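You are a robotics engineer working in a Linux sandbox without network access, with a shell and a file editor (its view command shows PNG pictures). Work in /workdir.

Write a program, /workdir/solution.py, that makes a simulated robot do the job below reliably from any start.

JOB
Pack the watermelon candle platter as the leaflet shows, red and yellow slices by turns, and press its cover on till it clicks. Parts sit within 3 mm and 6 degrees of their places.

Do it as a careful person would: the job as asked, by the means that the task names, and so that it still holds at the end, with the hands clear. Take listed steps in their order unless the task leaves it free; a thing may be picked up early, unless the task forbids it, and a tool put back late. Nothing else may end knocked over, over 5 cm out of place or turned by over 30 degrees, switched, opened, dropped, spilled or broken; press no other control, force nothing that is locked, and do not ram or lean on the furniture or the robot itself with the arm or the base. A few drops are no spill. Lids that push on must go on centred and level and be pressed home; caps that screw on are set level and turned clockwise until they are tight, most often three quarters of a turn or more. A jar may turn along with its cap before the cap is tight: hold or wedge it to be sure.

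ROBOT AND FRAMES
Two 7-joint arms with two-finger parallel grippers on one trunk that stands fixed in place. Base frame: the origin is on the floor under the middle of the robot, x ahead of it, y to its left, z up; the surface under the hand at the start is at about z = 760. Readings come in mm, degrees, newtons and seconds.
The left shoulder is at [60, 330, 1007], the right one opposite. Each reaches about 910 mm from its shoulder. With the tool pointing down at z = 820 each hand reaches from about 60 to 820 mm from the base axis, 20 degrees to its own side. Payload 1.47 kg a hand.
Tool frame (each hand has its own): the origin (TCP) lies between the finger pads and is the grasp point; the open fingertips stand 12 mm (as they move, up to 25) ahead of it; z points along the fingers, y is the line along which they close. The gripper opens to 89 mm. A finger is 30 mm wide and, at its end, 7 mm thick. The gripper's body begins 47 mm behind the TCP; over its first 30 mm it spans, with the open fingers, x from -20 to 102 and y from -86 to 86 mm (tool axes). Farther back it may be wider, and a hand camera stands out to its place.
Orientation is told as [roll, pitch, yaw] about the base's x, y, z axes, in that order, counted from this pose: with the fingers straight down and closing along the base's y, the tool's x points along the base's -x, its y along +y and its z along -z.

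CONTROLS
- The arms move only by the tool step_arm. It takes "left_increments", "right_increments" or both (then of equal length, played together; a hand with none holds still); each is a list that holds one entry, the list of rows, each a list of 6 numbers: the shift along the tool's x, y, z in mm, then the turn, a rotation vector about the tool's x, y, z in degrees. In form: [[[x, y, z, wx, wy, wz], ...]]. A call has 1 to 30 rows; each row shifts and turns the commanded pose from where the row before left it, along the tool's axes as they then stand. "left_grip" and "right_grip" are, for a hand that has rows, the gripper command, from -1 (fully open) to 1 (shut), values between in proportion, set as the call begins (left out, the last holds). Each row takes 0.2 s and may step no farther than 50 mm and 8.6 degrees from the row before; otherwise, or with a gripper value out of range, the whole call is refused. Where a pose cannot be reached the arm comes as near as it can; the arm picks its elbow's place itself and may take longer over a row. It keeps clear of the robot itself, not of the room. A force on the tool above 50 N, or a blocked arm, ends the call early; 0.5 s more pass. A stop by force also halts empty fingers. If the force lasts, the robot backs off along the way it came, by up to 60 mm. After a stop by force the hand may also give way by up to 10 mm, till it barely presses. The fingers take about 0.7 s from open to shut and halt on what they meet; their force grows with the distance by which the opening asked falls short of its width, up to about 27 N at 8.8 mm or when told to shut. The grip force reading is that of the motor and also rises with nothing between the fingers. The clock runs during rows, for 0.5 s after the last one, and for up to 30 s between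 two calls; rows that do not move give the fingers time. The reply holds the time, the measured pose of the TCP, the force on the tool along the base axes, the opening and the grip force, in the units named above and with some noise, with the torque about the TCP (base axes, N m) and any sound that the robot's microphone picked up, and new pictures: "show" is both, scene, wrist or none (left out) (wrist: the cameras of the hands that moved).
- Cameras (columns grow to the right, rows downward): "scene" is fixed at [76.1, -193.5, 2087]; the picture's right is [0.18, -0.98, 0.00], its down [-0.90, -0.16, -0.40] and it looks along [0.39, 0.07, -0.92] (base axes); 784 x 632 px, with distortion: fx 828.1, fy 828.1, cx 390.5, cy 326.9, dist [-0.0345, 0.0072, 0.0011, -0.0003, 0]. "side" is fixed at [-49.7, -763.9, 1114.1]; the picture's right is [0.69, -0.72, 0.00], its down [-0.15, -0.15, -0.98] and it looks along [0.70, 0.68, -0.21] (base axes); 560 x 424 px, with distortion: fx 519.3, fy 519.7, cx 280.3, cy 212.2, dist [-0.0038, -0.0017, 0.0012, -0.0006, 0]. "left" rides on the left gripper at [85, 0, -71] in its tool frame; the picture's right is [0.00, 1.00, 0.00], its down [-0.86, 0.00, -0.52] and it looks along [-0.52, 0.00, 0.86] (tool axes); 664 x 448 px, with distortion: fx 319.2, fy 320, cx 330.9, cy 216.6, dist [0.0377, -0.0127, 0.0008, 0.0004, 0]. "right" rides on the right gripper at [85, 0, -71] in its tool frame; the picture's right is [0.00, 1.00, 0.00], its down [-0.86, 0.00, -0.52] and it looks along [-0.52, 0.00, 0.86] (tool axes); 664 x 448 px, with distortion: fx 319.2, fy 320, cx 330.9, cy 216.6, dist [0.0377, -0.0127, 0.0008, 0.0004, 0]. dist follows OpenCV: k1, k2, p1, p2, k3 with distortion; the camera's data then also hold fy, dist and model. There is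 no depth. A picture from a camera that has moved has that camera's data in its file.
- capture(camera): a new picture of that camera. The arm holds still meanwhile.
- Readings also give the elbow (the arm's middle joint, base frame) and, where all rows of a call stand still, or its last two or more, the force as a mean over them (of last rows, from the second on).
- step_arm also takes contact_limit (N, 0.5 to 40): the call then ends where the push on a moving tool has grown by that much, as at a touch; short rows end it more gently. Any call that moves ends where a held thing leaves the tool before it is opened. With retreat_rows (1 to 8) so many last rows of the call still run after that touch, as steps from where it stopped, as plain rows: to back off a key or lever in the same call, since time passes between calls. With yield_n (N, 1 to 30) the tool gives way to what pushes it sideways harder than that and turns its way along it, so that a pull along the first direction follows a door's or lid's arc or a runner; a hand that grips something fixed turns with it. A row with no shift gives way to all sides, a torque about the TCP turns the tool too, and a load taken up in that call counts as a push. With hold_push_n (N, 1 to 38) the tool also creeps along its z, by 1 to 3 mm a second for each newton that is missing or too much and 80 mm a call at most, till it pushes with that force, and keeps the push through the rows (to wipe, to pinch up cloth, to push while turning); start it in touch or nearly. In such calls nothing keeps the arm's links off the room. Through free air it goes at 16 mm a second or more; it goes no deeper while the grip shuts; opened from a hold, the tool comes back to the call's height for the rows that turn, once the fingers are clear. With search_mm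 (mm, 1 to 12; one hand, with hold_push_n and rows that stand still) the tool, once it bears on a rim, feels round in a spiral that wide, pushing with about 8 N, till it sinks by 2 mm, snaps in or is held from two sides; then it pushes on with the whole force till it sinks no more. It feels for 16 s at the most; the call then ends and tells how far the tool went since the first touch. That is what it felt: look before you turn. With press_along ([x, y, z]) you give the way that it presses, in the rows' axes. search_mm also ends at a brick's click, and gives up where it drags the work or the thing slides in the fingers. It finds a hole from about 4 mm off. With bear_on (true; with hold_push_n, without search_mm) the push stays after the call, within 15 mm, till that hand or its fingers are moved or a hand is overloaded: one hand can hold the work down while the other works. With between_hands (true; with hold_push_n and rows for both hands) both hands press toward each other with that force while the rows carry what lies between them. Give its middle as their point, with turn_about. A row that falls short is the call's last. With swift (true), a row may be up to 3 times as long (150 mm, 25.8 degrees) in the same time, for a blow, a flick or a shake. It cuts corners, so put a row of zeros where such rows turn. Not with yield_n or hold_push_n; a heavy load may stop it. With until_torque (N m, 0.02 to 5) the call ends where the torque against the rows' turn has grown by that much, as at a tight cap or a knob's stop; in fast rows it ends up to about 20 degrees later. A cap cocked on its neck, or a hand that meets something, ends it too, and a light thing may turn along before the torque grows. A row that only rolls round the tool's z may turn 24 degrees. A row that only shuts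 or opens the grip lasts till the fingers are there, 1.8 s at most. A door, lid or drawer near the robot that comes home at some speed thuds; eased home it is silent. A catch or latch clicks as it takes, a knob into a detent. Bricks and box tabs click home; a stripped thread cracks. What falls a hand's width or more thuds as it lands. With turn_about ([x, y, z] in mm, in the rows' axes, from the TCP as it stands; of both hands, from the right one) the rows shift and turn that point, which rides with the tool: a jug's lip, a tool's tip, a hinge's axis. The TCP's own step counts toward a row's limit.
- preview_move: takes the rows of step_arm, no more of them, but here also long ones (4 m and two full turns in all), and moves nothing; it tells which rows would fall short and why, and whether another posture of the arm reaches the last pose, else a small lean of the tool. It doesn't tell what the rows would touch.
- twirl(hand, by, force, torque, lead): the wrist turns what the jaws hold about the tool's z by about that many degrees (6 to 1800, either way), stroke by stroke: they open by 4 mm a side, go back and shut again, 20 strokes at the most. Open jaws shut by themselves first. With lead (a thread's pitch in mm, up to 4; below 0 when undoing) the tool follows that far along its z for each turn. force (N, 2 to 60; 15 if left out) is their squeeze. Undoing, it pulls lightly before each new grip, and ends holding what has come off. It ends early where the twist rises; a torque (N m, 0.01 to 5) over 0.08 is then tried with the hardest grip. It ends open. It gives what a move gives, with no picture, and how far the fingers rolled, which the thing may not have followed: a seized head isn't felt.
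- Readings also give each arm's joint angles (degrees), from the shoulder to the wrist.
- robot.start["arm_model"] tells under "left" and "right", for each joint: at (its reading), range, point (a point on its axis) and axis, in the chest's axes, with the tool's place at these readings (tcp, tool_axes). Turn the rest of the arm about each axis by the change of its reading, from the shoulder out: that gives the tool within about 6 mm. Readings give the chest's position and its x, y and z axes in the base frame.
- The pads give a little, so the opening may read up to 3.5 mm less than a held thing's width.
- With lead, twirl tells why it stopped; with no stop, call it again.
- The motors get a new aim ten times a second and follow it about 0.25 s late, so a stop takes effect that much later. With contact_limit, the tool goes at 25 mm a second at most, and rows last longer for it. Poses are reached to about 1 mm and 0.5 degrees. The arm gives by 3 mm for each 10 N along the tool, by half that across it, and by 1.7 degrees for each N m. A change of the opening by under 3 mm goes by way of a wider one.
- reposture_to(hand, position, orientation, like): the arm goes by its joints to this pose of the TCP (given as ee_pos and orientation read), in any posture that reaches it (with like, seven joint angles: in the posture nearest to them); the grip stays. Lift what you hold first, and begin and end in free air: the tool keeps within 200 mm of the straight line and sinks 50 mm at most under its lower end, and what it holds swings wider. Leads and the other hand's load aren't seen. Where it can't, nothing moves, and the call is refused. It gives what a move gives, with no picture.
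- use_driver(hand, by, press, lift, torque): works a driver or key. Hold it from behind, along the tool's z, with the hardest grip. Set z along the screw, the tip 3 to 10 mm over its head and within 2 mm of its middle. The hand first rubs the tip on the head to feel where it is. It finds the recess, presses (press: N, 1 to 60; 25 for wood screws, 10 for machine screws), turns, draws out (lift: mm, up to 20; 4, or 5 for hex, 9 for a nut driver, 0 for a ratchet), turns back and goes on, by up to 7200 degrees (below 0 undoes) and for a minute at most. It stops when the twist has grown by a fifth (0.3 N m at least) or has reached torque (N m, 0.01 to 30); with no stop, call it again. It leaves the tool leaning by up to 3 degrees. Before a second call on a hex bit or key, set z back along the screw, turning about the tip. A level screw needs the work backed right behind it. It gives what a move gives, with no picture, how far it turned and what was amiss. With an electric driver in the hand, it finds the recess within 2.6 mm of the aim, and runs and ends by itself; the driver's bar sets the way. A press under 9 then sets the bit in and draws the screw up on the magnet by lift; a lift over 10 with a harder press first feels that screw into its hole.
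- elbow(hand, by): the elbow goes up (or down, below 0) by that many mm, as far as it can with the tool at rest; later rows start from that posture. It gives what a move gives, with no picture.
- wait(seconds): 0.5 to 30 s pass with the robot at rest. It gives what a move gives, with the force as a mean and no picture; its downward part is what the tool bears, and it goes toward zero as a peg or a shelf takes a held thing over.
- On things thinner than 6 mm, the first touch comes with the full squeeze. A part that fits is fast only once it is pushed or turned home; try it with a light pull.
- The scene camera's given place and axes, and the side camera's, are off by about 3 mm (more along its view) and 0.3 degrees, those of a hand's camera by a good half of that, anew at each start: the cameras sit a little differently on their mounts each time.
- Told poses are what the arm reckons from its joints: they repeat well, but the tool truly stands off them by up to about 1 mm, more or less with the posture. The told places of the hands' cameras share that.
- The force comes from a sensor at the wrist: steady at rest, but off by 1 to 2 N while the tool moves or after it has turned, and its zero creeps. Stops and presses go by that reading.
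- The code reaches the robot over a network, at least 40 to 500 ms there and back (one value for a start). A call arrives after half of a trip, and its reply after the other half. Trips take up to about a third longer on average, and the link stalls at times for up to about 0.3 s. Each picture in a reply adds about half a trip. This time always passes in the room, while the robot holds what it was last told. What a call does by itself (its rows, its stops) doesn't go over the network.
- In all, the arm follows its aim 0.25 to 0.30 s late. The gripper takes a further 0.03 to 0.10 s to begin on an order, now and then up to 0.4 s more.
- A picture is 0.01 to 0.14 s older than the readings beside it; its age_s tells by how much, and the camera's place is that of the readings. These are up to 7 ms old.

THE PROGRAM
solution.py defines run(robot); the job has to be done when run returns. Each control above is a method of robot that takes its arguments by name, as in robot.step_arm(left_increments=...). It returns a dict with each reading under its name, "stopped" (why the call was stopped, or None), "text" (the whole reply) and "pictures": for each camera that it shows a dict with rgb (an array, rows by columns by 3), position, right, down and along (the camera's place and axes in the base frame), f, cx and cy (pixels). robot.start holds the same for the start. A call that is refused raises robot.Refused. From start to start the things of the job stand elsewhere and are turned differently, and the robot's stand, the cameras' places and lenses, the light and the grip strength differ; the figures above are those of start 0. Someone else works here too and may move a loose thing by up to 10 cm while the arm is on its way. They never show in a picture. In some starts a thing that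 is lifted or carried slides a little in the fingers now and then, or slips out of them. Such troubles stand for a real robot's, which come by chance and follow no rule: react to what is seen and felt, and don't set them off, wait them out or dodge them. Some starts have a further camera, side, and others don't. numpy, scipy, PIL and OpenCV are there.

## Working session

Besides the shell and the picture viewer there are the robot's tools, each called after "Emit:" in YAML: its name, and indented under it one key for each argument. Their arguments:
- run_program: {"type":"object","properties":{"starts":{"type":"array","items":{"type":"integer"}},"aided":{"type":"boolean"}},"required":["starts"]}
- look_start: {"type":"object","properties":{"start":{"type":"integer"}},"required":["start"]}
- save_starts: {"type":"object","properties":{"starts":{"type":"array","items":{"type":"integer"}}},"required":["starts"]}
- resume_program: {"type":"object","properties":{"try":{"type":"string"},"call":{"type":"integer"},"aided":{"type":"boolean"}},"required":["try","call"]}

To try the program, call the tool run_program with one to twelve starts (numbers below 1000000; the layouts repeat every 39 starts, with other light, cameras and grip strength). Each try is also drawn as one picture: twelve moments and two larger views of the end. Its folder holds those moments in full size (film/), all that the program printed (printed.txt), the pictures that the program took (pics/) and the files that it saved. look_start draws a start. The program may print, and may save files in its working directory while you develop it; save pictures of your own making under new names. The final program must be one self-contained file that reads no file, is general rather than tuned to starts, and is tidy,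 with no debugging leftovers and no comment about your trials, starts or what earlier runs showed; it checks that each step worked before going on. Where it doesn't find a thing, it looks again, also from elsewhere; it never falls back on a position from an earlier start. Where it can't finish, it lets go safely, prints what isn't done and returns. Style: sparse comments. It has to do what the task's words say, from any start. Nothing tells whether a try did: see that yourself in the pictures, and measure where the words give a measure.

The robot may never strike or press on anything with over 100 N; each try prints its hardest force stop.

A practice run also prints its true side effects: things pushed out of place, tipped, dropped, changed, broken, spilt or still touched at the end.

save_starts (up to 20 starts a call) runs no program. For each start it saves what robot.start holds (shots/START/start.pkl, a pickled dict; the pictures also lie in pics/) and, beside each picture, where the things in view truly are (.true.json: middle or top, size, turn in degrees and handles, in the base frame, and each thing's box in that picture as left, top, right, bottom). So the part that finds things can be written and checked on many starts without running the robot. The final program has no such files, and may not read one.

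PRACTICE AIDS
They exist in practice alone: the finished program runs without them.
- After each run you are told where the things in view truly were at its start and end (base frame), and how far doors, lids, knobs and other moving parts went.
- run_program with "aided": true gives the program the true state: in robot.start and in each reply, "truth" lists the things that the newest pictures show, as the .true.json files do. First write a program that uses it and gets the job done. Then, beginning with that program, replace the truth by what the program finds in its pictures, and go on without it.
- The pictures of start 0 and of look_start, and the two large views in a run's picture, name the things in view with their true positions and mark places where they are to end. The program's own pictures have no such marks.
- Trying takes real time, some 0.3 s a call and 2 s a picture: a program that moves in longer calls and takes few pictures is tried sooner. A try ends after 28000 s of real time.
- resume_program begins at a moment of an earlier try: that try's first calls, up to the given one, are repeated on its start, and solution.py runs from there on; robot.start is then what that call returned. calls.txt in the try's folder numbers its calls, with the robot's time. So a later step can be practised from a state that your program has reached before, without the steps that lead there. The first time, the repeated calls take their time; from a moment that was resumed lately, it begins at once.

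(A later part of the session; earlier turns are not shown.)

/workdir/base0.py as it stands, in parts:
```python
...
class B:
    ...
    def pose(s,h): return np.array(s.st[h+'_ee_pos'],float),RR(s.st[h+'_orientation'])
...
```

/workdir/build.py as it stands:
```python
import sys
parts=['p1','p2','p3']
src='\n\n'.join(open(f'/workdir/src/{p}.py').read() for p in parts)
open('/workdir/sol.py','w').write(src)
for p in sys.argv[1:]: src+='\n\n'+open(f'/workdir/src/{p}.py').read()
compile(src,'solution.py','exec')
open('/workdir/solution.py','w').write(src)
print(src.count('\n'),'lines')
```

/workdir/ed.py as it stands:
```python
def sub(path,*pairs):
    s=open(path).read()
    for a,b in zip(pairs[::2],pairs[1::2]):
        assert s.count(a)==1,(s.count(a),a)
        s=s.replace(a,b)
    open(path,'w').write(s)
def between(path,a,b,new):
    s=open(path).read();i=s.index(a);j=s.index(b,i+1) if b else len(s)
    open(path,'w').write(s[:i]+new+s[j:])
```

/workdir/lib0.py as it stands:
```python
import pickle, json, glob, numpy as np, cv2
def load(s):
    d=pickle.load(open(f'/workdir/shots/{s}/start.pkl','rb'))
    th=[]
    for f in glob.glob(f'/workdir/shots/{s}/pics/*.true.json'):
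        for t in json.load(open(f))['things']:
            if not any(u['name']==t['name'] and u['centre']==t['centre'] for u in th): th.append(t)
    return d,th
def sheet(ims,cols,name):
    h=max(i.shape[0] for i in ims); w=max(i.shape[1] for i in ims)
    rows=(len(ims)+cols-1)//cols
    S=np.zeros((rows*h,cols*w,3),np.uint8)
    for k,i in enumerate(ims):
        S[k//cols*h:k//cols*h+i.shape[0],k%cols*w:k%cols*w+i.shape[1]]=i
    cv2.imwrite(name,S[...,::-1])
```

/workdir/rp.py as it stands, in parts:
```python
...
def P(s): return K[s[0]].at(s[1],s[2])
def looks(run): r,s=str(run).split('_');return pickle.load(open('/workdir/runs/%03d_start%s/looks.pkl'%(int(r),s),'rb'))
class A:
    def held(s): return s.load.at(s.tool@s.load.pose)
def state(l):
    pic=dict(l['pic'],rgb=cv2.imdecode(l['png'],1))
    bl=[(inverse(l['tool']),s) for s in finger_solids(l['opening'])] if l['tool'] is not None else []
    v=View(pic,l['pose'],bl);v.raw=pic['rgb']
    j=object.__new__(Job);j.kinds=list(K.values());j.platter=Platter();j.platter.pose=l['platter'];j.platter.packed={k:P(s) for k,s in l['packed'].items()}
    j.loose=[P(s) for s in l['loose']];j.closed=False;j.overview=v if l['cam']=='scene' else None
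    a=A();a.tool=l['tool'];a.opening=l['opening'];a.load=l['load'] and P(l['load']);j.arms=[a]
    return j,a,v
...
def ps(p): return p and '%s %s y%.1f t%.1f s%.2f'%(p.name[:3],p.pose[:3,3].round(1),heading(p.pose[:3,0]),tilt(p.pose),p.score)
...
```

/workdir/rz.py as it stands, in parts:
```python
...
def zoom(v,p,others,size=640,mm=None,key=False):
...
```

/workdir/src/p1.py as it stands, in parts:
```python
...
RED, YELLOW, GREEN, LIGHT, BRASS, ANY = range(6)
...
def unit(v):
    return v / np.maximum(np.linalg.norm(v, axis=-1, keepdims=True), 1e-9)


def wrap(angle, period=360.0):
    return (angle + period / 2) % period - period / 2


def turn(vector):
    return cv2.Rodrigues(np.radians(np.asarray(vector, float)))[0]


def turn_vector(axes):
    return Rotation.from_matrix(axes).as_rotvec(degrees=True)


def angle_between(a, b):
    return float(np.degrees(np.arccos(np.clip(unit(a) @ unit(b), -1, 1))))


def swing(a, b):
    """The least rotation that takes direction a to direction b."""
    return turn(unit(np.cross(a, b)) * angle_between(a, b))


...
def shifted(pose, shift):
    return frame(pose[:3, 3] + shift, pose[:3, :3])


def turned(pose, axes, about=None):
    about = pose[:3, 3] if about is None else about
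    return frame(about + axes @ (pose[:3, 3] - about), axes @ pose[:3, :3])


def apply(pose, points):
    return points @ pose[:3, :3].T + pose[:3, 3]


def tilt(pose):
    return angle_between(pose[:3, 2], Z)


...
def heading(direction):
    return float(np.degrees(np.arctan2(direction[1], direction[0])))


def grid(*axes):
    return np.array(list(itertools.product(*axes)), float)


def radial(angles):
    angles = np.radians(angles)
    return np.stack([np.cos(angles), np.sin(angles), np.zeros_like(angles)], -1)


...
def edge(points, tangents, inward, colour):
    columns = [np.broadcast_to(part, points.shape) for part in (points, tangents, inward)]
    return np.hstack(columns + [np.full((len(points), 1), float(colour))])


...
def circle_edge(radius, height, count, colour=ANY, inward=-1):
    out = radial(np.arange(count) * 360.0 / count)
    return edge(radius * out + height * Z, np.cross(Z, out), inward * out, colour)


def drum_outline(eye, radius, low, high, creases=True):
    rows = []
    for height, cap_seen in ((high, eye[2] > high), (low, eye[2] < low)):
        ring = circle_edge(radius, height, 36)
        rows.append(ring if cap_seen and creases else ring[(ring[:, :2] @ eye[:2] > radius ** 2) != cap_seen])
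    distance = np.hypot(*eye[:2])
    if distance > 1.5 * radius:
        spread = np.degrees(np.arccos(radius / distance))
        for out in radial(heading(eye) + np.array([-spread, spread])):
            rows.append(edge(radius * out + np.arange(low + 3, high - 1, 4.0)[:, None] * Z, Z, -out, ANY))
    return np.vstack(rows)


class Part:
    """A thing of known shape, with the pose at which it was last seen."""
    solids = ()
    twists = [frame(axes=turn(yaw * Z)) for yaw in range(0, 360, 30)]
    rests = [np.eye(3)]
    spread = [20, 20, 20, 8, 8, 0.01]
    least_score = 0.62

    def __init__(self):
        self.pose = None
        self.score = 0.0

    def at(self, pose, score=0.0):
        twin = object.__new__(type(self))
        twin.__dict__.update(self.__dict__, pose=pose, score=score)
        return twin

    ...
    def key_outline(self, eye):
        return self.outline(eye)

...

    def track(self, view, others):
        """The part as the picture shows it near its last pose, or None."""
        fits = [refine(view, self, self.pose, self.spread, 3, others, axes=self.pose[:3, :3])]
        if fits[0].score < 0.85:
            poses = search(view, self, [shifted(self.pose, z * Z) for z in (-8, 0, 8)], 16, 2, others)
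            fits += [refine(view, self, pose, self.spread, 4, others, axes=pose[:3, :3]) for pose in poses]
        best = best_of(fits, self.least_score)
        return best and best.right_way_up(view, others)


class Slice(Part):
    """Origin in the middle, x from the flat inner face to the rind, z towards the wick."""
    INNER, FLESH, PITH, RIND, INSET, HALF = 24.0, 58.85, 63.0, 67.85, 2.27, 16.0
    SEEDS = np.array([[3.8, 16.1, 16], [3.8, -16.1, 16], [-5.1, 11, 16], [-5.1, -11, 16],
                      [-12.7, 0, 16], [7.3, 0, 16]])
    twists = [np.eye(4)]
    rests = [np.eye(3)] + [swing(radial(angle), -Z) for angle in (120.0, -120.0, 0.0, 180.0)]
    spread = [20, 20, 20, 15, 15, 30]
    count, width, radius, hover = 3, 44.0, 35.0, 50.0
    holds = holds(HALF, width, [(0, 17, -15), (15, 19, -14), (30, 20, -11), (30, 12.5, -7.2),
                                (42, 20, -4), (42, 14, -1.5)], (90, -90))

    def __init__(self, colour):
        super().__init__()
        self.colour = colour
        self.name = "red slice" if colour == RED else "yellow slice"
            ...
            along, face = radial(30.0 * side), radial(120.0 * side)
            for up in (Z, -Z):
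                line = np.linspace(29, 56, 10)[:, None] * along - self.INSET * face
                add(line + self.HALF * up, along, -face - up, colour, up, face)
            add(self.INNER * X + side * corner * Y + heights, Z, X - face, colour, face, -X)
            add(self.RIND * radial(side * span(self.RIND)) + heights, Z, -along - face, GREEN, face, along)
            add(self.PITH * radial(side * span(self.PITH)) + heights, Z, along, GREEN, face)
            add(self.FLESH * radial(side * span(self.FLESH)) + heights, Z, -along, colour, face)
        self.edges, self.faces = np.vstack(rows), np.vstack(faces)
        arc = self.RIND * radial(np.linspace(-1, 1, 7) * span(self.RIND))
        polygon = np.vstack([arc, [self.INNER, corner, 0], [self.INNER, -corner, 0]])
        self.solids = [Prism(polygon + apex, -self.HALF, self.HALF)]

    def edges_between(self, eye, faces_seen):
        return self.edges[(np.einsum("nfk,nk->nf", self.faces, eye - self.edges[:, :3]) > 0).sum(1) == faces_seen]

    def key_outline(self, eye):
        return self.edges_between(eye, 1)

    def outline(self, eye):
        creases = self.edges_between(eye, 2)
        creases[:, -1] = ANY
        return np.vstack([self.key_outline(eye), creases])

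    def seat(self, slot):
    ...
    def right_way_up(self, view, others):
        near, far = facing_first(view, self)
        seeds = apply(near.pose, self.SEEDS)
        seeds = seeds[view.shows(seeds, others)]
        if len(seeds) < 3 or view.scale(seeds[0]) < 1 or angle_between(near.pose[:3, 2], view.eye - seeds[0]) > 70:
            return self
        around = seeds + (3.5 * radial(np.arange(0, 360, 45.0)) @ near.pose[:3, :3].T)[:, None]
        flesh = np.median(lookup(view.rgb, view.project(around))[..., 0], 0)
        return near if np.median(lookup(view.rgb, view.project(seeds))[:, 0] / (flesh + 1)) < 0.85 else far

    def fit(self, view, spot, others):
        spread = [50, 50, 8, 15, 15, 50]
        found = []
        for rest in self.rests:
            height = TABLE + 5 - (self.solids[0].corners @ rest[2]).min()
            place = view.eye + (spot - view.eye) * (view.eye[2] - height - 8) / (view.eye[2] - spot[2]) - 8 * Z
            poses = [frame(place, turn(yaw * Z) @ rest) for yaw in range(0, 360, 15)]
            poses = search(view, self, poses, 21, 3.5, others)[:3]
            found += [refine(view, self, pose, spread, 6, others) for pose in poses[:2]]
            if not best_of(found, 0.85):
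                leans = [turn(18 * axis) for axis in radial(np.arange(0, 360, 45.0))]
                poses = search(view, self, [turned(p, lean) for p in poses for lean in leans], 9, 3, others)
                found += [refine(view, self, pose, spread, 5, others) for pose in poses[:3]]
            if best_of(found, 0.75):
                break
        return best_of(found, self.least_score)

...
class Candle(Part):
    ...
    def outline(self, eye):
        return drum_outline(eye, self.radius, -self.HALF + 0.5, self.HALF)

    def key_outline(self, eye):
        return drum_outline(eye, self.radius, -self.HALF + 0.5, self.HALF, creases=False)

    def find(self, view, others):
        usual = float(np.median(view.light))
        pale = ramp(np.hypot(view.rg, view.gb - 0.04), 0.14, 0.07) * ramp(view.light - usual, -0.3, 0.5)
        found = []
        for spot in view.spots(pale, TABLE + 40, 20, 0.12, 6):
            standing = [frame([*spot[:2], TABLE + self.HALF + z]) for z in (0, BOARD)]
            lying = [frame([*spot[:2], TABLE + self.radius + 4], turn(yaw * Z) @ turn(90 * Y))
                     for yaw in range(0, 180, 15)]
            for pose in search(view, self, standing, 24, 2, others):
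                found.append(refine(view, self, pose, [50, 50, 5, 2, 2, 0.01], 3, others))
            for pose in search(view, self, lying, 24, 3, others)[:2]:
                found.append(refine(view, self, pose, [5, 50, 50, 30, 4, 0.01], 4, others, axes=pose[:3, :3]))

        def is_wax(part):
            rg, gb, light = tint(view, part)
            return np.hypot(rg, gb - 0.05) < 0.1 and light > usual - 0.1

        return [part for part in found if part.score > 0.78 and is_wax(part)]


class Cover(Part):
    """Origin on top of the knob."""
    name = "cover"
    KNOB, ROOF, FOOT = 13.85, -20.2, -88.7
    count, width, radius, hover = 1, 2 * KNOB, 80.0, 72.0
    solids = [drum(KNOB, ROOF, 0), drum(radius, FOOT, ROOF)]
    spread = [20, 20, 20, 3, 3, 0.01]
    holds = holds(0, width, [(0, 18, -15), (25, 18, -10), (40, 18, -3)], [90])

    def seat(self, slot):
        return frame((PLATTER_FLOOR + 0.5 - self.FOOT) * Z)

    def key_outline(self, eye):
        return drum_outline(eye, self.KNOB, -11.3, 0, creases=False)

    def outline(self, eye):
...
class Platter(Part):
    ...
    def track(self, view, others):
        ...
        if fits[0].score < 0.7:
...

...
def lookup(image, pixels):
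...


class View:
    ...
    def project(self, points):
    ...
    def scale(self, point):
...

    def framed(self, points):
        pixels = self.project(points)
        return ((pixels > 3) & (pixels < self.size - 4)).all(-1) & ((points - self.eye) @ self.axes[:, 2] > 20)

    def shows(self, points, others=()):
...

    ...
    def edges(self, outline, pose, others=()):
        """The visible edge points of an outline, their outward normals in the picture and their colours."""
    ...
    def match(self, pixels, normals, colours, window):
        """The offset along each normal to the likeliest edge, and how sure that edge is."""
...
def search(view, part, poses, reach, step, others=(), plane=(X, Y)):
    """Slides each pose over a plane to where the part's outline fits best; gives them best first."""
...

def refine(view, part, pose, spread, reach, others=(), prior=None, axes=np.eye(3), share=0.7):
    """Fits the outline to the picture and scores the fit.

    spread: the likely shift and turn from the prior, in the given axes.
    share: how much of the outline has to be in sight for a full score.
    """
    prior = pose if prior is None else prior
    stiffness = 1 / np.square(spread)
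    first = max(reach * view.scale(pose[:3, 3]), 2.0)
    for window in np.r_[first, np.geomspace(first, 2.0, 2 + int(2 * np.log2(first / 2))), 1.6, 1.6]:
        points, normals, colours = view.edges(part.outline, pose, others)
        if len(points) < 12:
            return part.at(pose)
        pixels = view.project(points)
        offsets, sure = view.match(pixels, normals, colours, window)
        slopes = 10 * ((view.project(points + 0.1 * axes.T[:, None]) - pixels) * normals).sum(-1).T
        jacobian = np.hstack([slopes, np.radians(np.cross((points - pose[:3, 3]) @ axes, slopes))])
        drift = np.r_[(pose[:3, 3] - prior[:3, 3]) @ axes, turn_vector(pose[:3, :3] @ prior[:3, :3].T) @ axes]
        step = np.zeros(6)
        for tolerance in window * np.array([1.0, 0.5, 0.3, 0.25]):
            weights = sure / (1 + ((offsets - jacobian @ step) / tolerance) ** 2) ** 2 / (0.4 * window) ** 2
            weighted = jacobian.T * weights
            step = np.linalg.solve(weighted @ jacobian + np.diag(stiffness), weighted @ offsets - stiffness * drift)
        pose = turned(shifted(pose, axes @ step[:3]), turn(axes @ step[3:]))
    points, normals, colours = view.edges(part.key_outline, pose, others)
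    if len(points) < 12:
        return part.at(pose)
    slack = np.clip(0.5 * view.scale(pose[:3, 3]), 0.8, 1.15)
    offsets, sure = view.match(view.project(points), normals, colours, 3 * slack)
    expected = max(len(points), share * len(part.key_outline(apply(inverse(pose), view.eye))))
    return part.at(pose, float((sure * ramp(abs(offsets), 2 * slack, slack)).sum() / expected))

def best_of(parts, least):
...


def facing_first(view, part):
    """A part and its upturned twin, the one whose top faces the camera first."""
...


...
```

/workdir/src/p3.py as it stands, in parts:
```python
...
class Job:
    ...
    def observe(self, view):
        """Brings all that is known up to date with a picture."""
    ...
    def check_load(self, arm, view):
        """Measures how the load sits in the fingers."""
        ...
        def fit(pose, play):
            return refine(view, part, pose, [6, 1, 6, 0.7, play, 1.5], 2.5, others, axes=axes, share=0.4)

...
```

View /workdir/v/a.png

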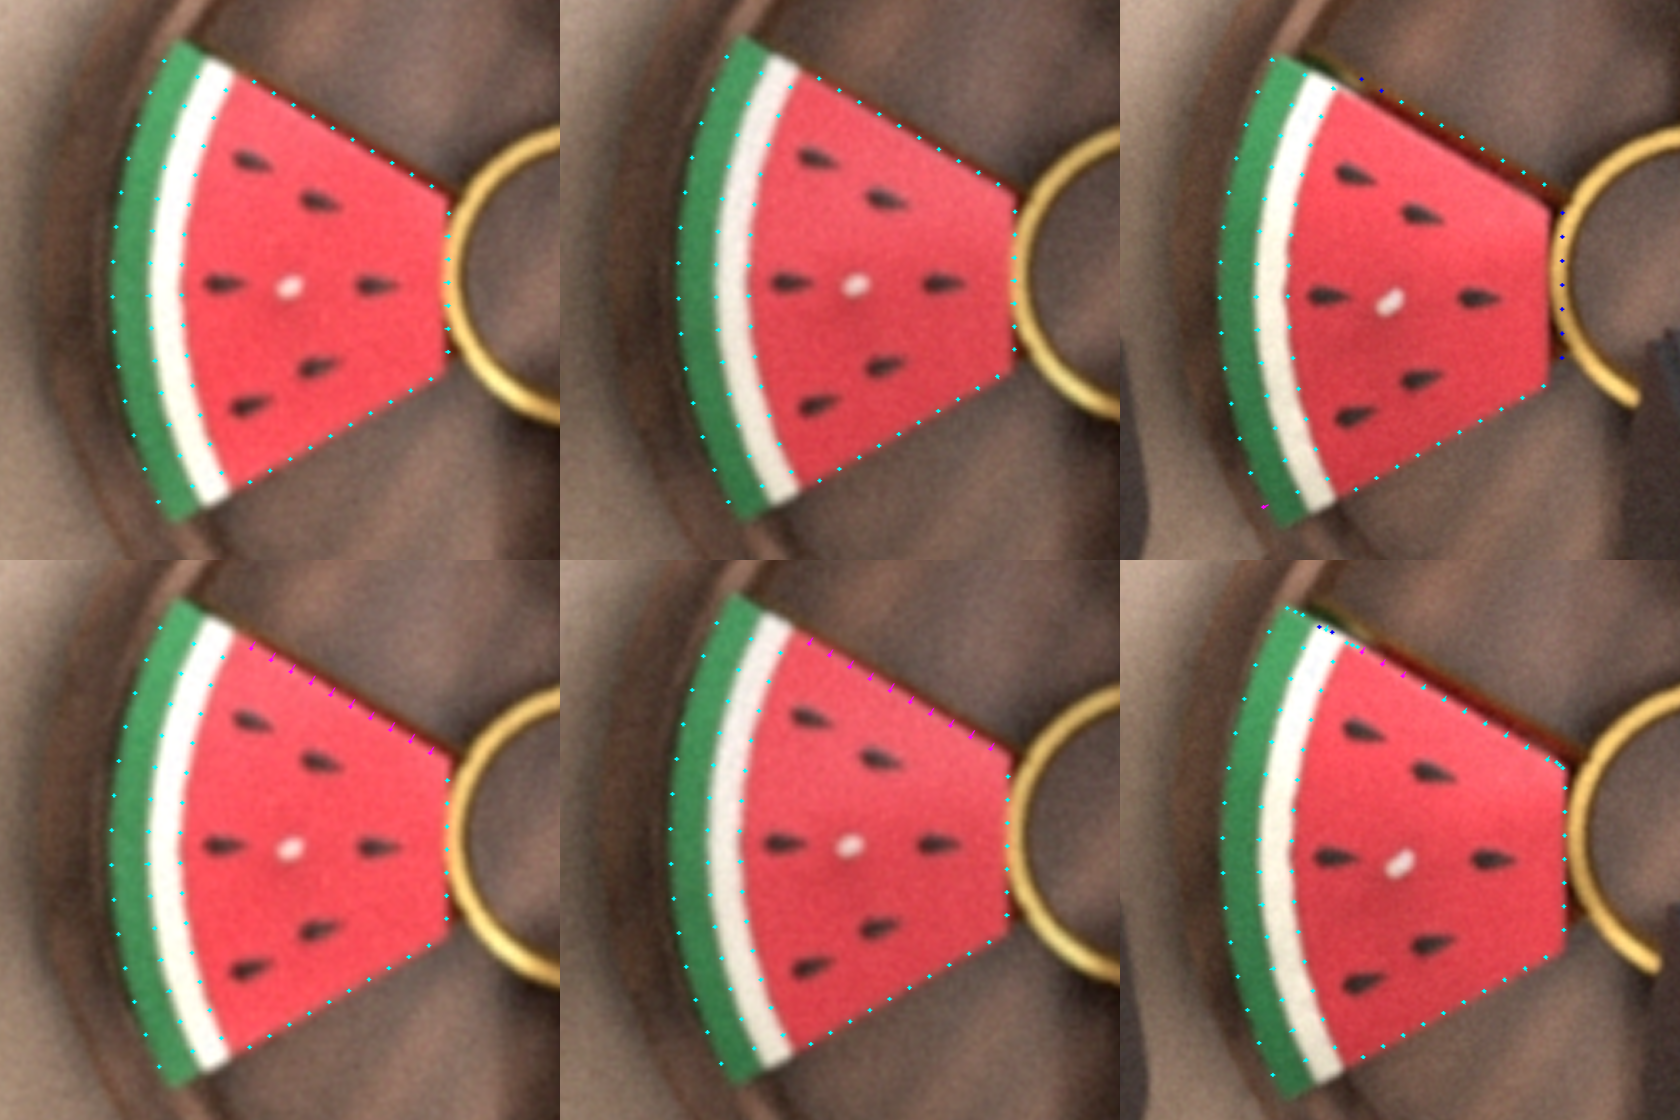

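```bash
cd /workdir && export OMP_NUM_THREADS=1 OPENBLAS_NUM_THREADS=1 && cat > t9.py <<'EOF'
from rz import *
ims=[]
for r in ('9_16','9_1','9_2'):
  for i,l in enumerate(looks(r)):
    if l['cam']=='scene':continue
    c=[s for s in l['loose'] if s[0][0]=='w']
    if l['load'] and l['load'][0][0]=='w': c=[(l['load'][0],l['tool']@l['load'][1],0)]
    if not c or np.linalg.norm(c[0][1][:3,3]-l['tool'][:3,3])>120:continue
    if r=='9_16' and 35<i<52:continue
    j,a,v=state(l);p=P(c[0]).track(v,[])
    t=[t for t in l['truth'] if 'white' in t['name']]
    print(r,i,ps(p),t and (t[0]['centre'],t[0].get('tilt')))
    if p: ims.append(zoom(v,p,[],330,90))
sheet(ims[:24],6,'v/a.png')
EOF
python3 t9.py
```

```text
9_16 35 whi [ 326.4 -230.1  774.6] y-15.1 t91.2 s0.90 ([323.0, -231.0, 778.0], 90)
9_16 52 whi [ 328.  -228.6  798.7] y135.7 t89.3 s0.84 ([325.0, -230.0, 799.0], 90)
9_16 53 None ([401.0, -217.0, 796.0], 0)
9_16 55 whi [ 400.6 -217.1  794.8] y-0.0 t0.6 s0.98 ([401.0, -217.0, 796.0], 0)
9_16 56 whi [ 400.4 -217.2  794.5] y-0.0 t0.4 s0.86 ([401.0, -217.0, 796.0], 0)
9_16 57 whi [556.1  11.2 850.6] y1.6 t1.9 s0.95 ([558.0, 12.0, 853.0], 0)
9_16 58 whi [555.8  11.9 813.9] y2.1 t2.6 s0.78 ([558.0, 12.0, 816.0], 1)
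9_16 59 whi [556.   11.9 799.2] y2.1 t0.7 s0.77 ([557.0, 12.0, 801.0], 0)
9_1 33 whi [ 283.1 -304.4  786.4] y-0.0 t0.9 s0.81 ([284.0, -304.0, 787.0], 0)
9_1 34 whi [ 282.8 -304.4  785.9] y-0.0 t0.9 s0.89 ([284.0, -304.0, 787.0], 0)
9_1 35 whi [ 461.1 -100.4  851.2] y39.1 t3.0 s0.95 ([463.0, -99.0, 853.0], 1)
9_1 36 whi [461.1 -99.7 815.9] y39.5 t2.1 s0.81 ([462.0, -99.0, 817.0], 1)
9_1 37 whi [462.8 -98.6 801.8] y39.5 t0.5 s0.77 ([463.0, -99.0, 801.0], 0)
9_2 31 whi [ 323.1 -205.8  784. ] y-0.2 t1.3 s0.90 ([324.0, -205.0, 787.0], 0)
9_2 32 whi [ 322.7 -206.3  784.1] y-0.2 t1.1 s0.83 ([324.0, -205.0, 787.0], 0)
9_2 33 whi [538.5 -34.7 852.6] y3.6 t1.0 s0.91 ([540.0, -34.0, 854.0], 1)
9_2 34 whi [538.3 -34.8 815. ] y3.7 t1.3 s0.74 ([540.0, -34.0, 816.0], 1)
9_2 35 whi [537.9 -33.9 800.6] y3.7 t0.5 s0.78 ([538.0, -34.0, 801.0], 0)
```

View /workdir/v/a.png

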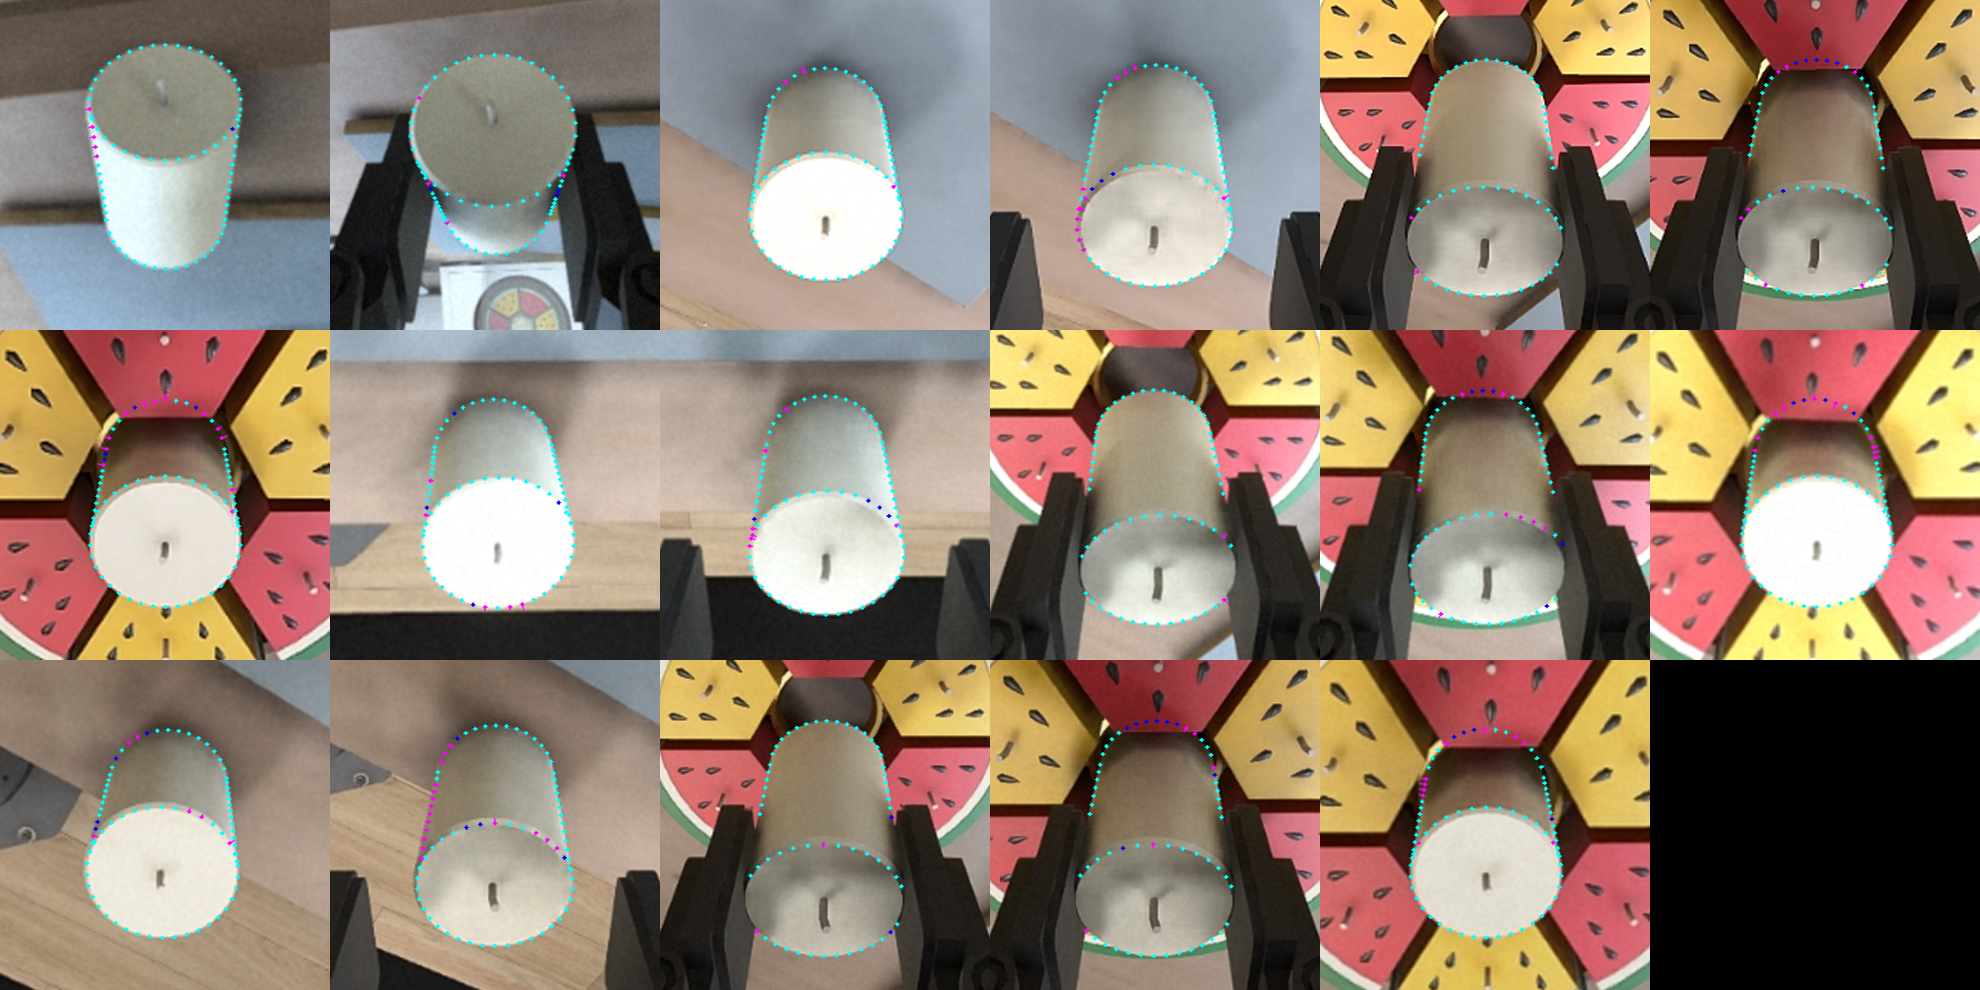

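```bash
cd /workdir && export OMP_NUM_THREADS=1 OPENBLAS_NUM_THREADS=1 && cat > ev.py <<'EOF'
# evaluate vision vs truth on recorded looks
from rp import *
def true_of(l,p):
    key={'red':'red slice','yel':'yellow slice','whi':'round white','cov':'clear platter'}[p.name[:3]]
    c=p.pose[:3,3]-(44.2*p.pose[:3,2] if key[0]=='c' else 0)
    T=[t for t in l['truth'] or [] if t['name'].startswith(key)]
    if not T:return None
    t=min(T,key=lambda t:np.linalg.norm(t['centre']-c))
    return np.r_[c-t['centre'],tilt(p.pose)-t.get('tilt',0),wrap(heading(p.pose[:3,0])-t['yaw']) if 'slice' in key else 0]
if __name__=='__main__':
  R={}
  for r in sys.argv[1:]:
    for i,l in enumerate(looks(r)[:24 if r=='9_4' else 120]):
        j,a,v=state(l)
        try:
            if a.load:j.check_load(a,v)
        except Setback as e:print(r,i,e)
        before={id(p):p.pose for p in j.loose};old=list(j.loose)
        j.observe(v)
        items=[('loose',p) for p in j.loose if before.get(id(p)) is not p.pose]+([('held',a.load.at(a.held().pose,a.load.score))] if a.load else [])
        for w,p in items:
            e=true_of(l,p)
            if e is None:continue
            sc=v.scale(p.pose[:3,3]);k=(w,p.name.split()[-1],'scene' if l['cam']=='scene' else 'far' if sc<1.4 else 'near')
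            R.setdefault(k,[]).append(np.r_[e,p.score])
            if k[2]=='near' and (np.linalg.norm(e[:3])>4 or abs(e[3])>3 or abs(e[4])>3):print(r,i,k,e.round(1),'s%.2f'%p.score)
        for s,p in j.platter.packed.items():
            if p.pose is not l['packed'].get(s,(0,0))[1]:R.setdefault(('packed',p.name.split()[-1],''),[]).append([0]*5+[p.score])
  for k,e in sorted(R.items()):
    e=np.array(e);print(k,len(e),'mean',e[:,:5].mean(0).round(1),'sd',e[:,:5].std(0).round(1),'score',np.percentile(e[:,5],[0,10,50]).round(2))
EOF
python3 ev.py 9_1 9_2 9_4 9_16 7_0 | tail -60
```

```text
9_1 38 ('loose', 'cover', 'near') [-3.6 -1.7 -4.8  2.3  0. ] s0.95
9_4 15 ('loose', 'slice', 'near') [ 2.2  1.9  2.3 -3.5  0.9] s0.93
9_4 16 ('loose', 'slice', 'near') [ 0.3  1.4  3.9  2.3 -0.8] s0.90
9_4 21 ('loose', 'slice', 'near') [ 0.2  0.9  3.2  3.8 -0.3] s0.98
9_4 22 ('loose', 'slice', 'near') [ 1.2  1.5  2.6  5.4 -0.4] s1.00
9_4 23 ('loose', 'slice', 'near') [ -0.5  -0.8   6.7 172.8  -0.1] s0.82
9_16 35 ('loose', 'candle', 'near') [ 3.4  0.9 -3.4  1.2  0. ] s0.90
9_16 38 ('loose', 'candle', 'near') [ 3.6  0.  -3.1  1.3  0. ] s0.96
9_16 43 ('loose', 'candle', 'near') [ 0.7  0.9 -0.3 -3.2  0. ] s1.00
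9_16 45 ('loose', 'candle', 'near') [ 3.3  1.2 -3.1  1.1  0. ] s0.88
9_16 48 ('loose', 'candle', 'near') [ 2.7 -0.  -3.1  1.4  0. ] s0.93
9_16 50 ('loose', 'candle', 'near') [ 3.7  0.6 -3.4  1.1  0. ] s0.87
9_16 51 ('loose', 'candle', 'near') [ 3.4  0.5 -2.4  0.9  0. ] s0.87
7_0 27 the yellow slice does not sit in the fingers as it should
7_0 27 ('held', 'slice', 'near') [ 0.2  1.3 -1.2 -8.9 -0.4] s0.00
('held', 'candle', 'near') 10 mean [ 0.6  0.3 -0.8 -0.7  0. ] sd [1.7 0.7 0.4 0.3 0. ] score [0.82 0.84 0.9 ]
('held', 'cover', 'near') 6 mean [ 0.2  0.5 -0.8 -0.4  0. ] sd [0.3 0.3 0.6 0.9 0. ] score [0.94 0.95 0.96]
('held', 'slice', 'near') 69 mean [ 0.   0.1  0.3 -0.2  0.1] sd [0.7 0.6 0.6 1.2 0.4] score [0.   0.79 0.92]
('loose', 'candle', 'far') 7 mean [-1.  -3.1 -4.2  6.1  0. ] sd [2.8 4.7 5.  7.3 0. ] score [0.71 0.76 0.88]
('loose', 'candle', 'near') 18 mean [ 1.3  0.3 -1.8  0.3  0. ] sd [1.8 0.8 1.2 1.2 0. ] score [0.81 0.85 0.9 ]
('loose', 'candle', 'scene') 17 mean [ 2.   0.3 -5.9  1.7  0. ] sd [2.4 1.1 8.9 1.6 0. ] score [0.89 0.97 1.  ]
('loose', 'cover', 'far') 11 mean [ 2.4  3.4 -2.7  0.6  0. ] sd [0.7 0.5 0.3 0.2 0. ] score [0.76 0.83 0.85]
('loose', 'cover', 'near') 10 mean [-0.4  0.1 -1.   1.   0. ] sd [1.1 0.7 1.4 0.8 0. ] score [0.84 0.89 0.94]
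('loose', 'cover', 'scene') 17 mean [ 1.5  1.  -6.3  1.6  0. ] sd [1.8 1.3 4.2 0.4 0. ] score [1. 1. 1.]
('loose', 'slice', 'far') 32 mean [-0.3  0.7 -0.8  0.6  0.2] sd [2.2 1.1 1.  0.4 0.7] score [0.77 0.83 0.9 ]
('loose', 'slice', 'near') 119 mean [-0.1  0.2  0.1  1.8  0.2] sd [ 0.7  0.7  1.1 15.8  0.5] score [0.73 0.89 0.98]
('loose', 'slice', 'scene') 47 mean [ 2.   1.6 -4.1  1.3 -0.5] sd [4.2 3.  5.  2.7 1.7] score [0.69 0.76 0.9 ]
('packed', 'candle', '') 10 mean [0. 0. 0. 0. 0.] sd [0. 0. 0. 0. 0.] score [0.69 0.69 0.92]
('packed', 'slice', '') 245 mean [0. 0. 0. 0. 0.] sd [0. 0. 0. 0. 0.] score [0.61 0.68 0.9 ]
```

```bash
cd /workdir && export OMP_NUM_THREADS=1 OPENBLAS_NUM_THREADS=1 && cat > e1.py <<'EOF'
from ed import *
P='src/p1.py'
between(P,'    def track(self, view, others):\n        """The part as','class Slice','''    def levelled(self, view, others):
        """The part fitted as standing flat, if the picture allows that."""
        up = Z if tilt(self.pose) < 90 else -Z
        if angle_between(self.pose[:3, 2], up) > self.least_tilt:
            return self
        flat = turned(self.pose, swing(self.pose[:3, 2], up))
        spread = [20, 20, view.depth_spread(flat), 0.05, 0.05, self.spread[-1]]
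        return best_of([refine(view, self, flat, spread, 2.5, others)], self.score - 0.1) or self

    def track(self, view, others):
        """The part as the picture shows it near its last pose, or None."""
        depth = view.depth_spread(self.pose)

        def fit(pose, reach):
            return refine(view, self, pose, [20, 20, depth, *self.spread], reach, others, turn_axes=pose[:3, :3])

        fits = [fit(self.pose, 3)]
        if fits[0].score < 0.85:
            poses = [shifted(self.pose, k * depth * Z) for k in (-0.4, 0, 0.4)]
            fits += [fit(pose, 4) for pose in search(view, self, poses, 16, 2, others)]
        best = best_of(fits, self.least_score)
        return best and best.levelled(view, others).right_way_up(view, others)


''')
sub(P,'''    spread = [20, 20, 20, 8, 8, 0.01]
    least_score = 0.62
''','''    spread = [8, 8, 0.01]
    least_score, least_tilt = 0.62, 6.0
''','spread = [20, 20, 20, 15, 15, 30]','spread = [15, 15, 30]',
'''    spread = [20, 20, 20, 3, 3, 0.01]
''','''    spread, least_tilt = [3, 3, 0.01], 2.6
''',
'''        self.edges, self.faces = np.vstack(rows), np.vstack(faces)
''','''        self.edges, self.faces = np.vstack(rows), np.vstack(faces)
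        out = unit((self.SEEDS - apex) * [1, 1, 0])
        across = np.cross(Z, out)
        rows = [edge(self.SEEDS + SE[0] * out, across, out, LIGHT)]
        for side, (along, half) in itertools.product((1, -1), (SE[1], SE[2])):
            rows.append(edge(self.SEEDS + along * out + side * half * across, out, side * across, LIGHT))
        self.seed_edges = np.vstack(rows)
''',
'''        return np.vstack([self.key_outline(eye), creases])
''','''        seeds_show = eye[2] - self.HALF > 0.4 * np.linalg.norm(eye) and np.linalg.norm(eye) < 300
        return np.vstack([self.key_outline(eye), creases] + ([self.seed_edges] if seeds_show else []))
''',
'class Slice(Part):','SE = [2.5, (1.0, 1.4), (-0.5, 1.1)]\nclass Slice(Part):',
'''    def framed(self, points):''','''    def depth_spread(self, pose):
        """How far a fit may change a height: only a close view can tell it."""
        return 20.0 if self.scale(pose[:3, 3]) > 1.1 else 0.5

    def framed(self, points):''',
'''def refine(view, part, pose, spread, reach, others=(), prior=None, axes=np.eye(3), share=0.7):''',
'''def refine(view, part, pose, spread, reach, others=(), prior=None, axes=np.eye(3), turn_axes=np.eye(3), share=0.7):''',
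'''    spread: the likely shift and turn from the prior, in the given axes.''','''    spread: the likely shift along the axes and turn about the turn_axes, counted from the prior.''',
'''        slopes = 10 * ((view.project(points + 0.1 * axes.T[:, None]) - pixels) * normals).sum(-1).T
        jacobian = np.hstack([slopes, np.radians(np.cross((points - pose[:3, 3]) @ axes, slopes))])
        drift = np.r_[(pose[:3, 3] - prior[:3, 3]) @ axes, turn_vector(pose[:3, :3] @ prior[:3, :3].T) @ axes]
''','''        slopes = 10 * ((view.project(points + 0.1 * np.eye(3)[:, None]) - pixels) * normals).sum(-1).T
        jacobian = np.hstack([slopes @ axes, np.radians(np.cross(points - pose[:3, 3], slopes)) @ turn_axes])
        drift = np.r_[(pose - prior)[:3, 3] @ axes, turn_vector(pose[:3, :3] @ prior[:3, :3].T) @ turn_axes]
''','turn(axes @ step[3:]))','turn(turn_axes @ step[3:]))',
'[5, 50, 50, 30, 4, 0.01], 4, others, axes=pose[:3, :3])','[50, 50, 5, 30, 4, 0.01], 4, others, turn_axes=pose[:3, :3])',
'''def drum_outline(eye, radius, low, high, creases=True):''','''BEV = [0.7, 0.5]
def drum_outline(eye, radius, low, high, bevel=0.0, creases=True):''',
'ring = circle_edge(radius, height, 36)','ring = circle_edge(radius - bevel, height, 36)',
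'''        return drum_outline(eye, self.radius, -self.HALF + 0.5, self.HALF)
''','''        return drum_outline(eye, self.radius, -self.HALF + BEV[1], self.HALF, BEV[0])
''','''-self.HALF + 0.5, self.HALF, creases=False)
''','''-self.HALF + BEV[1], self.HALF, BEV[0], creases=False)

    def right_way_up(self, view, others):
        near, far = facing_first(view, self)
        wick = apply(near.pose, grid((-2, -1, 0, 1, 2), (-2, -1, 0, 1, 2), self.HALF + np.array([0, 2, 4, 6])))
        if not view.faces(wick[0], near.pose[:3, 2], 58, 1.5) or not view.shows(wick, others).all():
            return self
        plain = apply(near.pose, 9 * radial(np.arange(0, 360, 10.0)) + self.HALF * Z)
        detail = abs(cv2.GaussianBlur(view.light, (0, 0), 0.8) - cv2.GaussianBlur(view.light, (0, 0), 3))
        mark, grain = (lookup(detail, view.project(points)) for points in (wick, plain))
        self.dbg = mark.max() / (np.median(grain) + 0.002)
        print('WICK', round(self.dbg, 1), mark.max().round(3))
        return near if mark.max() > 5 * (np.median(grain) + 0.002) else far
''')
between(P,'        if len(seeds) < 3 or view.scale','    def fit(self, view, spot','''        if len(seeds) < 3 or not view.faces(seeds[0], near.pose[:3, 2], 70, 1.0):
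            return self
        around, within = (lookup(view.rgb, view.project(seeds + (offsets @ near.pose[:3, :3].T)[:, None]))[..., 0]
                          for offsets in (4 * radial(np.arange(0, 360, 30.0)), grid(range(-2, 3), range(-2, 3), [0])))
        return near if np.median(within.min(0) / (np.median(around, 0) + 1)) < 0.75 else far

''')
sub(P,'''    def framed(self, points):''','''    def faces(self, point, normal, angle, scale):
        return angle_between(normal, self.eye - point) < angle and self.scale(point) > scale

    def framed(self, points):''')
P='src/p3.py'
sub(P,'2.5, others, axes=axes, share=0.4)','2.5, others, None, axes, axes, share=0.4)')
EOF
python3 e1.py && python3 build.py dev && python3 ev.py 9_1 9_2 9_4 9_16 7_0 > o.txt; grep WICK o.txt | cut -c6- | tr '\n' ';'; grep -v WICK o.txt | tail -30
```

```text
1378 lines
77.9 0.245;70.2 0.346;81.1 0.264;50.5 0.218;92.9 0.352;61.9 0.405;88.3 0.379;62.0 0.276;16.1 0.104;16.7 0.154;10.8 0.092;15.1 0.102;10.6 0.079;9.7 0.067;11.2 0.079;13.7 0.109;13.1 0.068;11.4 0.087;16.0 0.118;150.0 0.372;44.2 0.373;119.4 0.42;87.6 0.323;9_1 37 ('loose', 'candle', 'near') [0.1 0.8 3.9 2.4 0. ] s0.99
9_1 38 ('loose', 'cover', 'near') [-3.6 -1.7 -4.8  2.2  0. ] s0.95
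9_4 14 ('loose', 'slice', 'near') [  1.3   1.8   1.2 180.    0.3] s0.90
9_4 16 ('loose', 'slice', 'near') [  2.3   4.6   3.5 180.   -0.1] s0.68
9_4 17 ('loose', 'slice', 'near') [  2.4   4.5   3.2 180.   -0. ] s0.68
9_4 18 ('loose', 'slice', 'near') [  2.3   2.8   1.7 180.    0.3] s0.67
7_0 22 ('loose', 'candle', 'near') [3.8 3.  2.  2.  0. ] s0.92
7_0 27 the yellow slice does not sit in the fingers as it should
7_0 27 ('held', 'slice', 'near') [ 0.2  1.3 -1.2 -8.9 -0.4] s0.00
('held', 'candle', 'near') 10 mean [ 0.1  0.8  0.3 -0.2  0. ] sd [0.9 0.6 0.5 0.7 0. ] score [0.71 0.72 0.89]
('held', 'cover', 'near') 6 mean [ 0.2  0.5 -0.8 -0.4  0. ] sd [0.3 0.3 0.6 0.9 0. ] score [0.94 0.95 0.96]
('held', 'slice', 'near') 69 mean [ 0.   0.1  0.3 -0.2  0.1] sd [0.7 0.6 0.5 1.2 0.5] score [0.   0.79 0.92]
('loose', 'candle', 'far') 7 mean [-3.  -6.4 -5.4  2.3  0. ] sd [ 6.8 10.4  6.1  2.8  0. ] score [0.64 0.67 0.81]
('loose', 'candle', 'near') 19 mean [0.6 0.8 0.2 0.6 0. ] sd [0.8 0.7 1.3 0.6 0. ] score [0.76 0.89 0.97]
('loose', 'candle', 'scene') 17 mean [ 1.   0.7 -3.   0.9  0. ] sd [2.4 1.2 7.9 1.5 0. ] score [0.91 0.97 1.  ]
('loose', 'cover', 'far') 10 mean [ 3.1  3.4 -2.6  0.   0. ] sd [1.  0.5 0.4 0.  0. ] score [0.78 0.8  0.83]
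('loose', 'cover', 'near') 10 mean [-0.6  0.  -0.9  0.4  0. ] sd [1.  0.7 1.4 0.8 0. ] score [0.84 0.88 0.94]
('loose', 'cover', 'scene') 17 mean [ 1.7  1.3 -6.   0.5  0. ] sd [1.9 1.3 3.8 0.8 0. ] score [1. 1. 1.]
('loose', 'slice', 'far') 32 mean [-0.3  0.6 -0.7  0.1  0.1] sd [2.1 1.  1.  0.3 0.6] score [0.77 0.81 0.9 ]
('loose', 'slice', 'near') 118 mean [0.1 0.2 0.1 6.2 0.2] sd [ 0.7  0.9  0.8 32.6  0.5] score [0.67 0.88 0.98]
('loose', 'slice', 'scene') 47 mean [ 1.3  1.2 -2.1  1.1 -0.4] sd [4.4 3.1 4.1 2.8 1.8] score [0.69 0.76 0.89]
('packed', 'candle', '') 11 mean [0. 0. 0. 0. 0.] sd [0. 0. 0. 0. 0.] score [0.56 0.58 0.68]
('packed', 'slice', '') 246 mean [0. 0. 0. 0. 0.] sd [0. 0. 0. 0. 0.] score [0.61 0.69 0.9 ]
```

```bash
cd /workdir && export OMP_NUM_THREADS=1 OPENBLAS_NUM_THREADS=1 && python3 - <<'EOF'
from ed import *
sub('src/p1.py','''        self.dbg = mark.max() / (np.median(grain) + 0.002)
        print('WICK', round(self.dbg, 1), mark.max().round(3))
''','')
EOF
python3 build.py dev; cat > t9.py <<'EOF'
from rz import *
import sol
R=[];ims=[];S=[]
def rw(self,view,others):
    near,far=facing_first(view,self);seeds=apply(near.pose,self.SEEDS);seeds=seeds[view.shows(seeds,others)]
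    if len(seeds)<3 or not view.faces(seeds[0],near.pose[:3,2],70,1.0):return self
    def ratio(seeds):
        around,within=(lookup(view.rgb,view.project(seeds+(o@near.pose[:3,:3].T)[:,None])) for o in (4*radial(np.arange(0,360,30.0)),grid(range(-2,3),range(-2,3),[0])))
        base=np.median(around,0)
        return np.median(within[...,0].min(0)/(base[:,0]+1)), np.median(np.linalg.norm(within-base,axis=-1).max(0)/np.linalg.norm(base,axis=-1))
    r=ratio(seeds);r0=ratio(apply(near.pose,np.array([[6,8.3,16],[6,-8.3,16],[-15,7,16],[-15,-7,16.]])))
    R.append([*r,*r0,view.scale(seeds[0]),angle_between(near.pose[:3,2],view.eye-seeds[0]),self.score])
    if r[0]>.72:ims.append(zoom(view,self,others,330,90))
    if view.scale(seeds[0])>2.2 and self.score>.9 and len(seeds)==6 and R[-1][5]<45:
        Q,n,c=view.edges(lambda e:self.seed_edges,near.pose);U=view.project(Q);o,s=view.match(U,n,c,2.5)
        d=-self.seed_edges[:,6:9]@near.pose[:3,:3].T;k=((view.project(Q+d)-U)*n).sum(1)
        S.append(np.where(s>.5,-o/k,np.nan))
    return self
Slice.right_way_up=rw
for r in '9_1 9_2 9_4 9_16 7_0'.split():
  for i,l in enumerate(looks(r)[:24 if r=='9_4' else 50]):
    if l['cam']=='scene':continue
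    j,a,v=state(l);j.observe(v)
R=np.array(R);print(len(R));print(np.percentile(R,[0,5,50,95,100],axis=0).round(2));print(R[R[:,0]>.72])
print(len(S),np.nanmedian(S,0).reshape(5,6).round(2))
sheet(ims[:12],6,'v/a.png')
EOF
python3 t9.py
```

```text
1376 lines
341
[[ 0.19  0.16  0.92  0.01  1.07  1.93  0.63]
 [ 0.24  0.33  0.96  0.01  1.38 12.54  0.73]
 [ 0.38  0.59  0.98  0.02  2.1  36.8   0.95]
 [ 0.63  0.72  0.99  0.05  3.09 59.76  1.  ]
 [ 0.81  0.79  0.99  0.39  3.59 69.23  1.  ]]
[[ 0.73  0.28  0.98  0.02  1.25 69.23  0.98]
 [ 0.79  0.2   0.99  0.02  1.55 57.03  0.9 ]
 [ 0.75  0.23  0.99  0.02  1.48 56.8   0.97]
 [ 0.78  0.19  0.99  0.03  1.65 53.09  0.68]
 [ 0.81  0.16  0.99  0.02  1.58 55.13  0.68]
 [ 0.73  0.25  0.99  0.02  1.49 55.38  0.98]
 [ 0.76  0.22  0.99  0.03  1.99 54.73  0.67]
 [ 0.72  0.27  0.99  0.03  1.23 60.67  0.83]
 [ 0.72  0.28  0.99  0.02  1.09 65.59  0.8 ]]
89 [[-0.08 -0.1  -0.09 -0.1  -0.05 -0.06]
 [ 0.03 -0.12 -0.09  0.01 -0.02 -0.04]
 [ 0.21  0.06  0.09  0.2   0.17  0.14]
 [-0.13  0.05 -0.04 -0.1  -0.07 -0.06]
 [ 0.06  0.19  0.15  0.09  0.04  0.11]]
```

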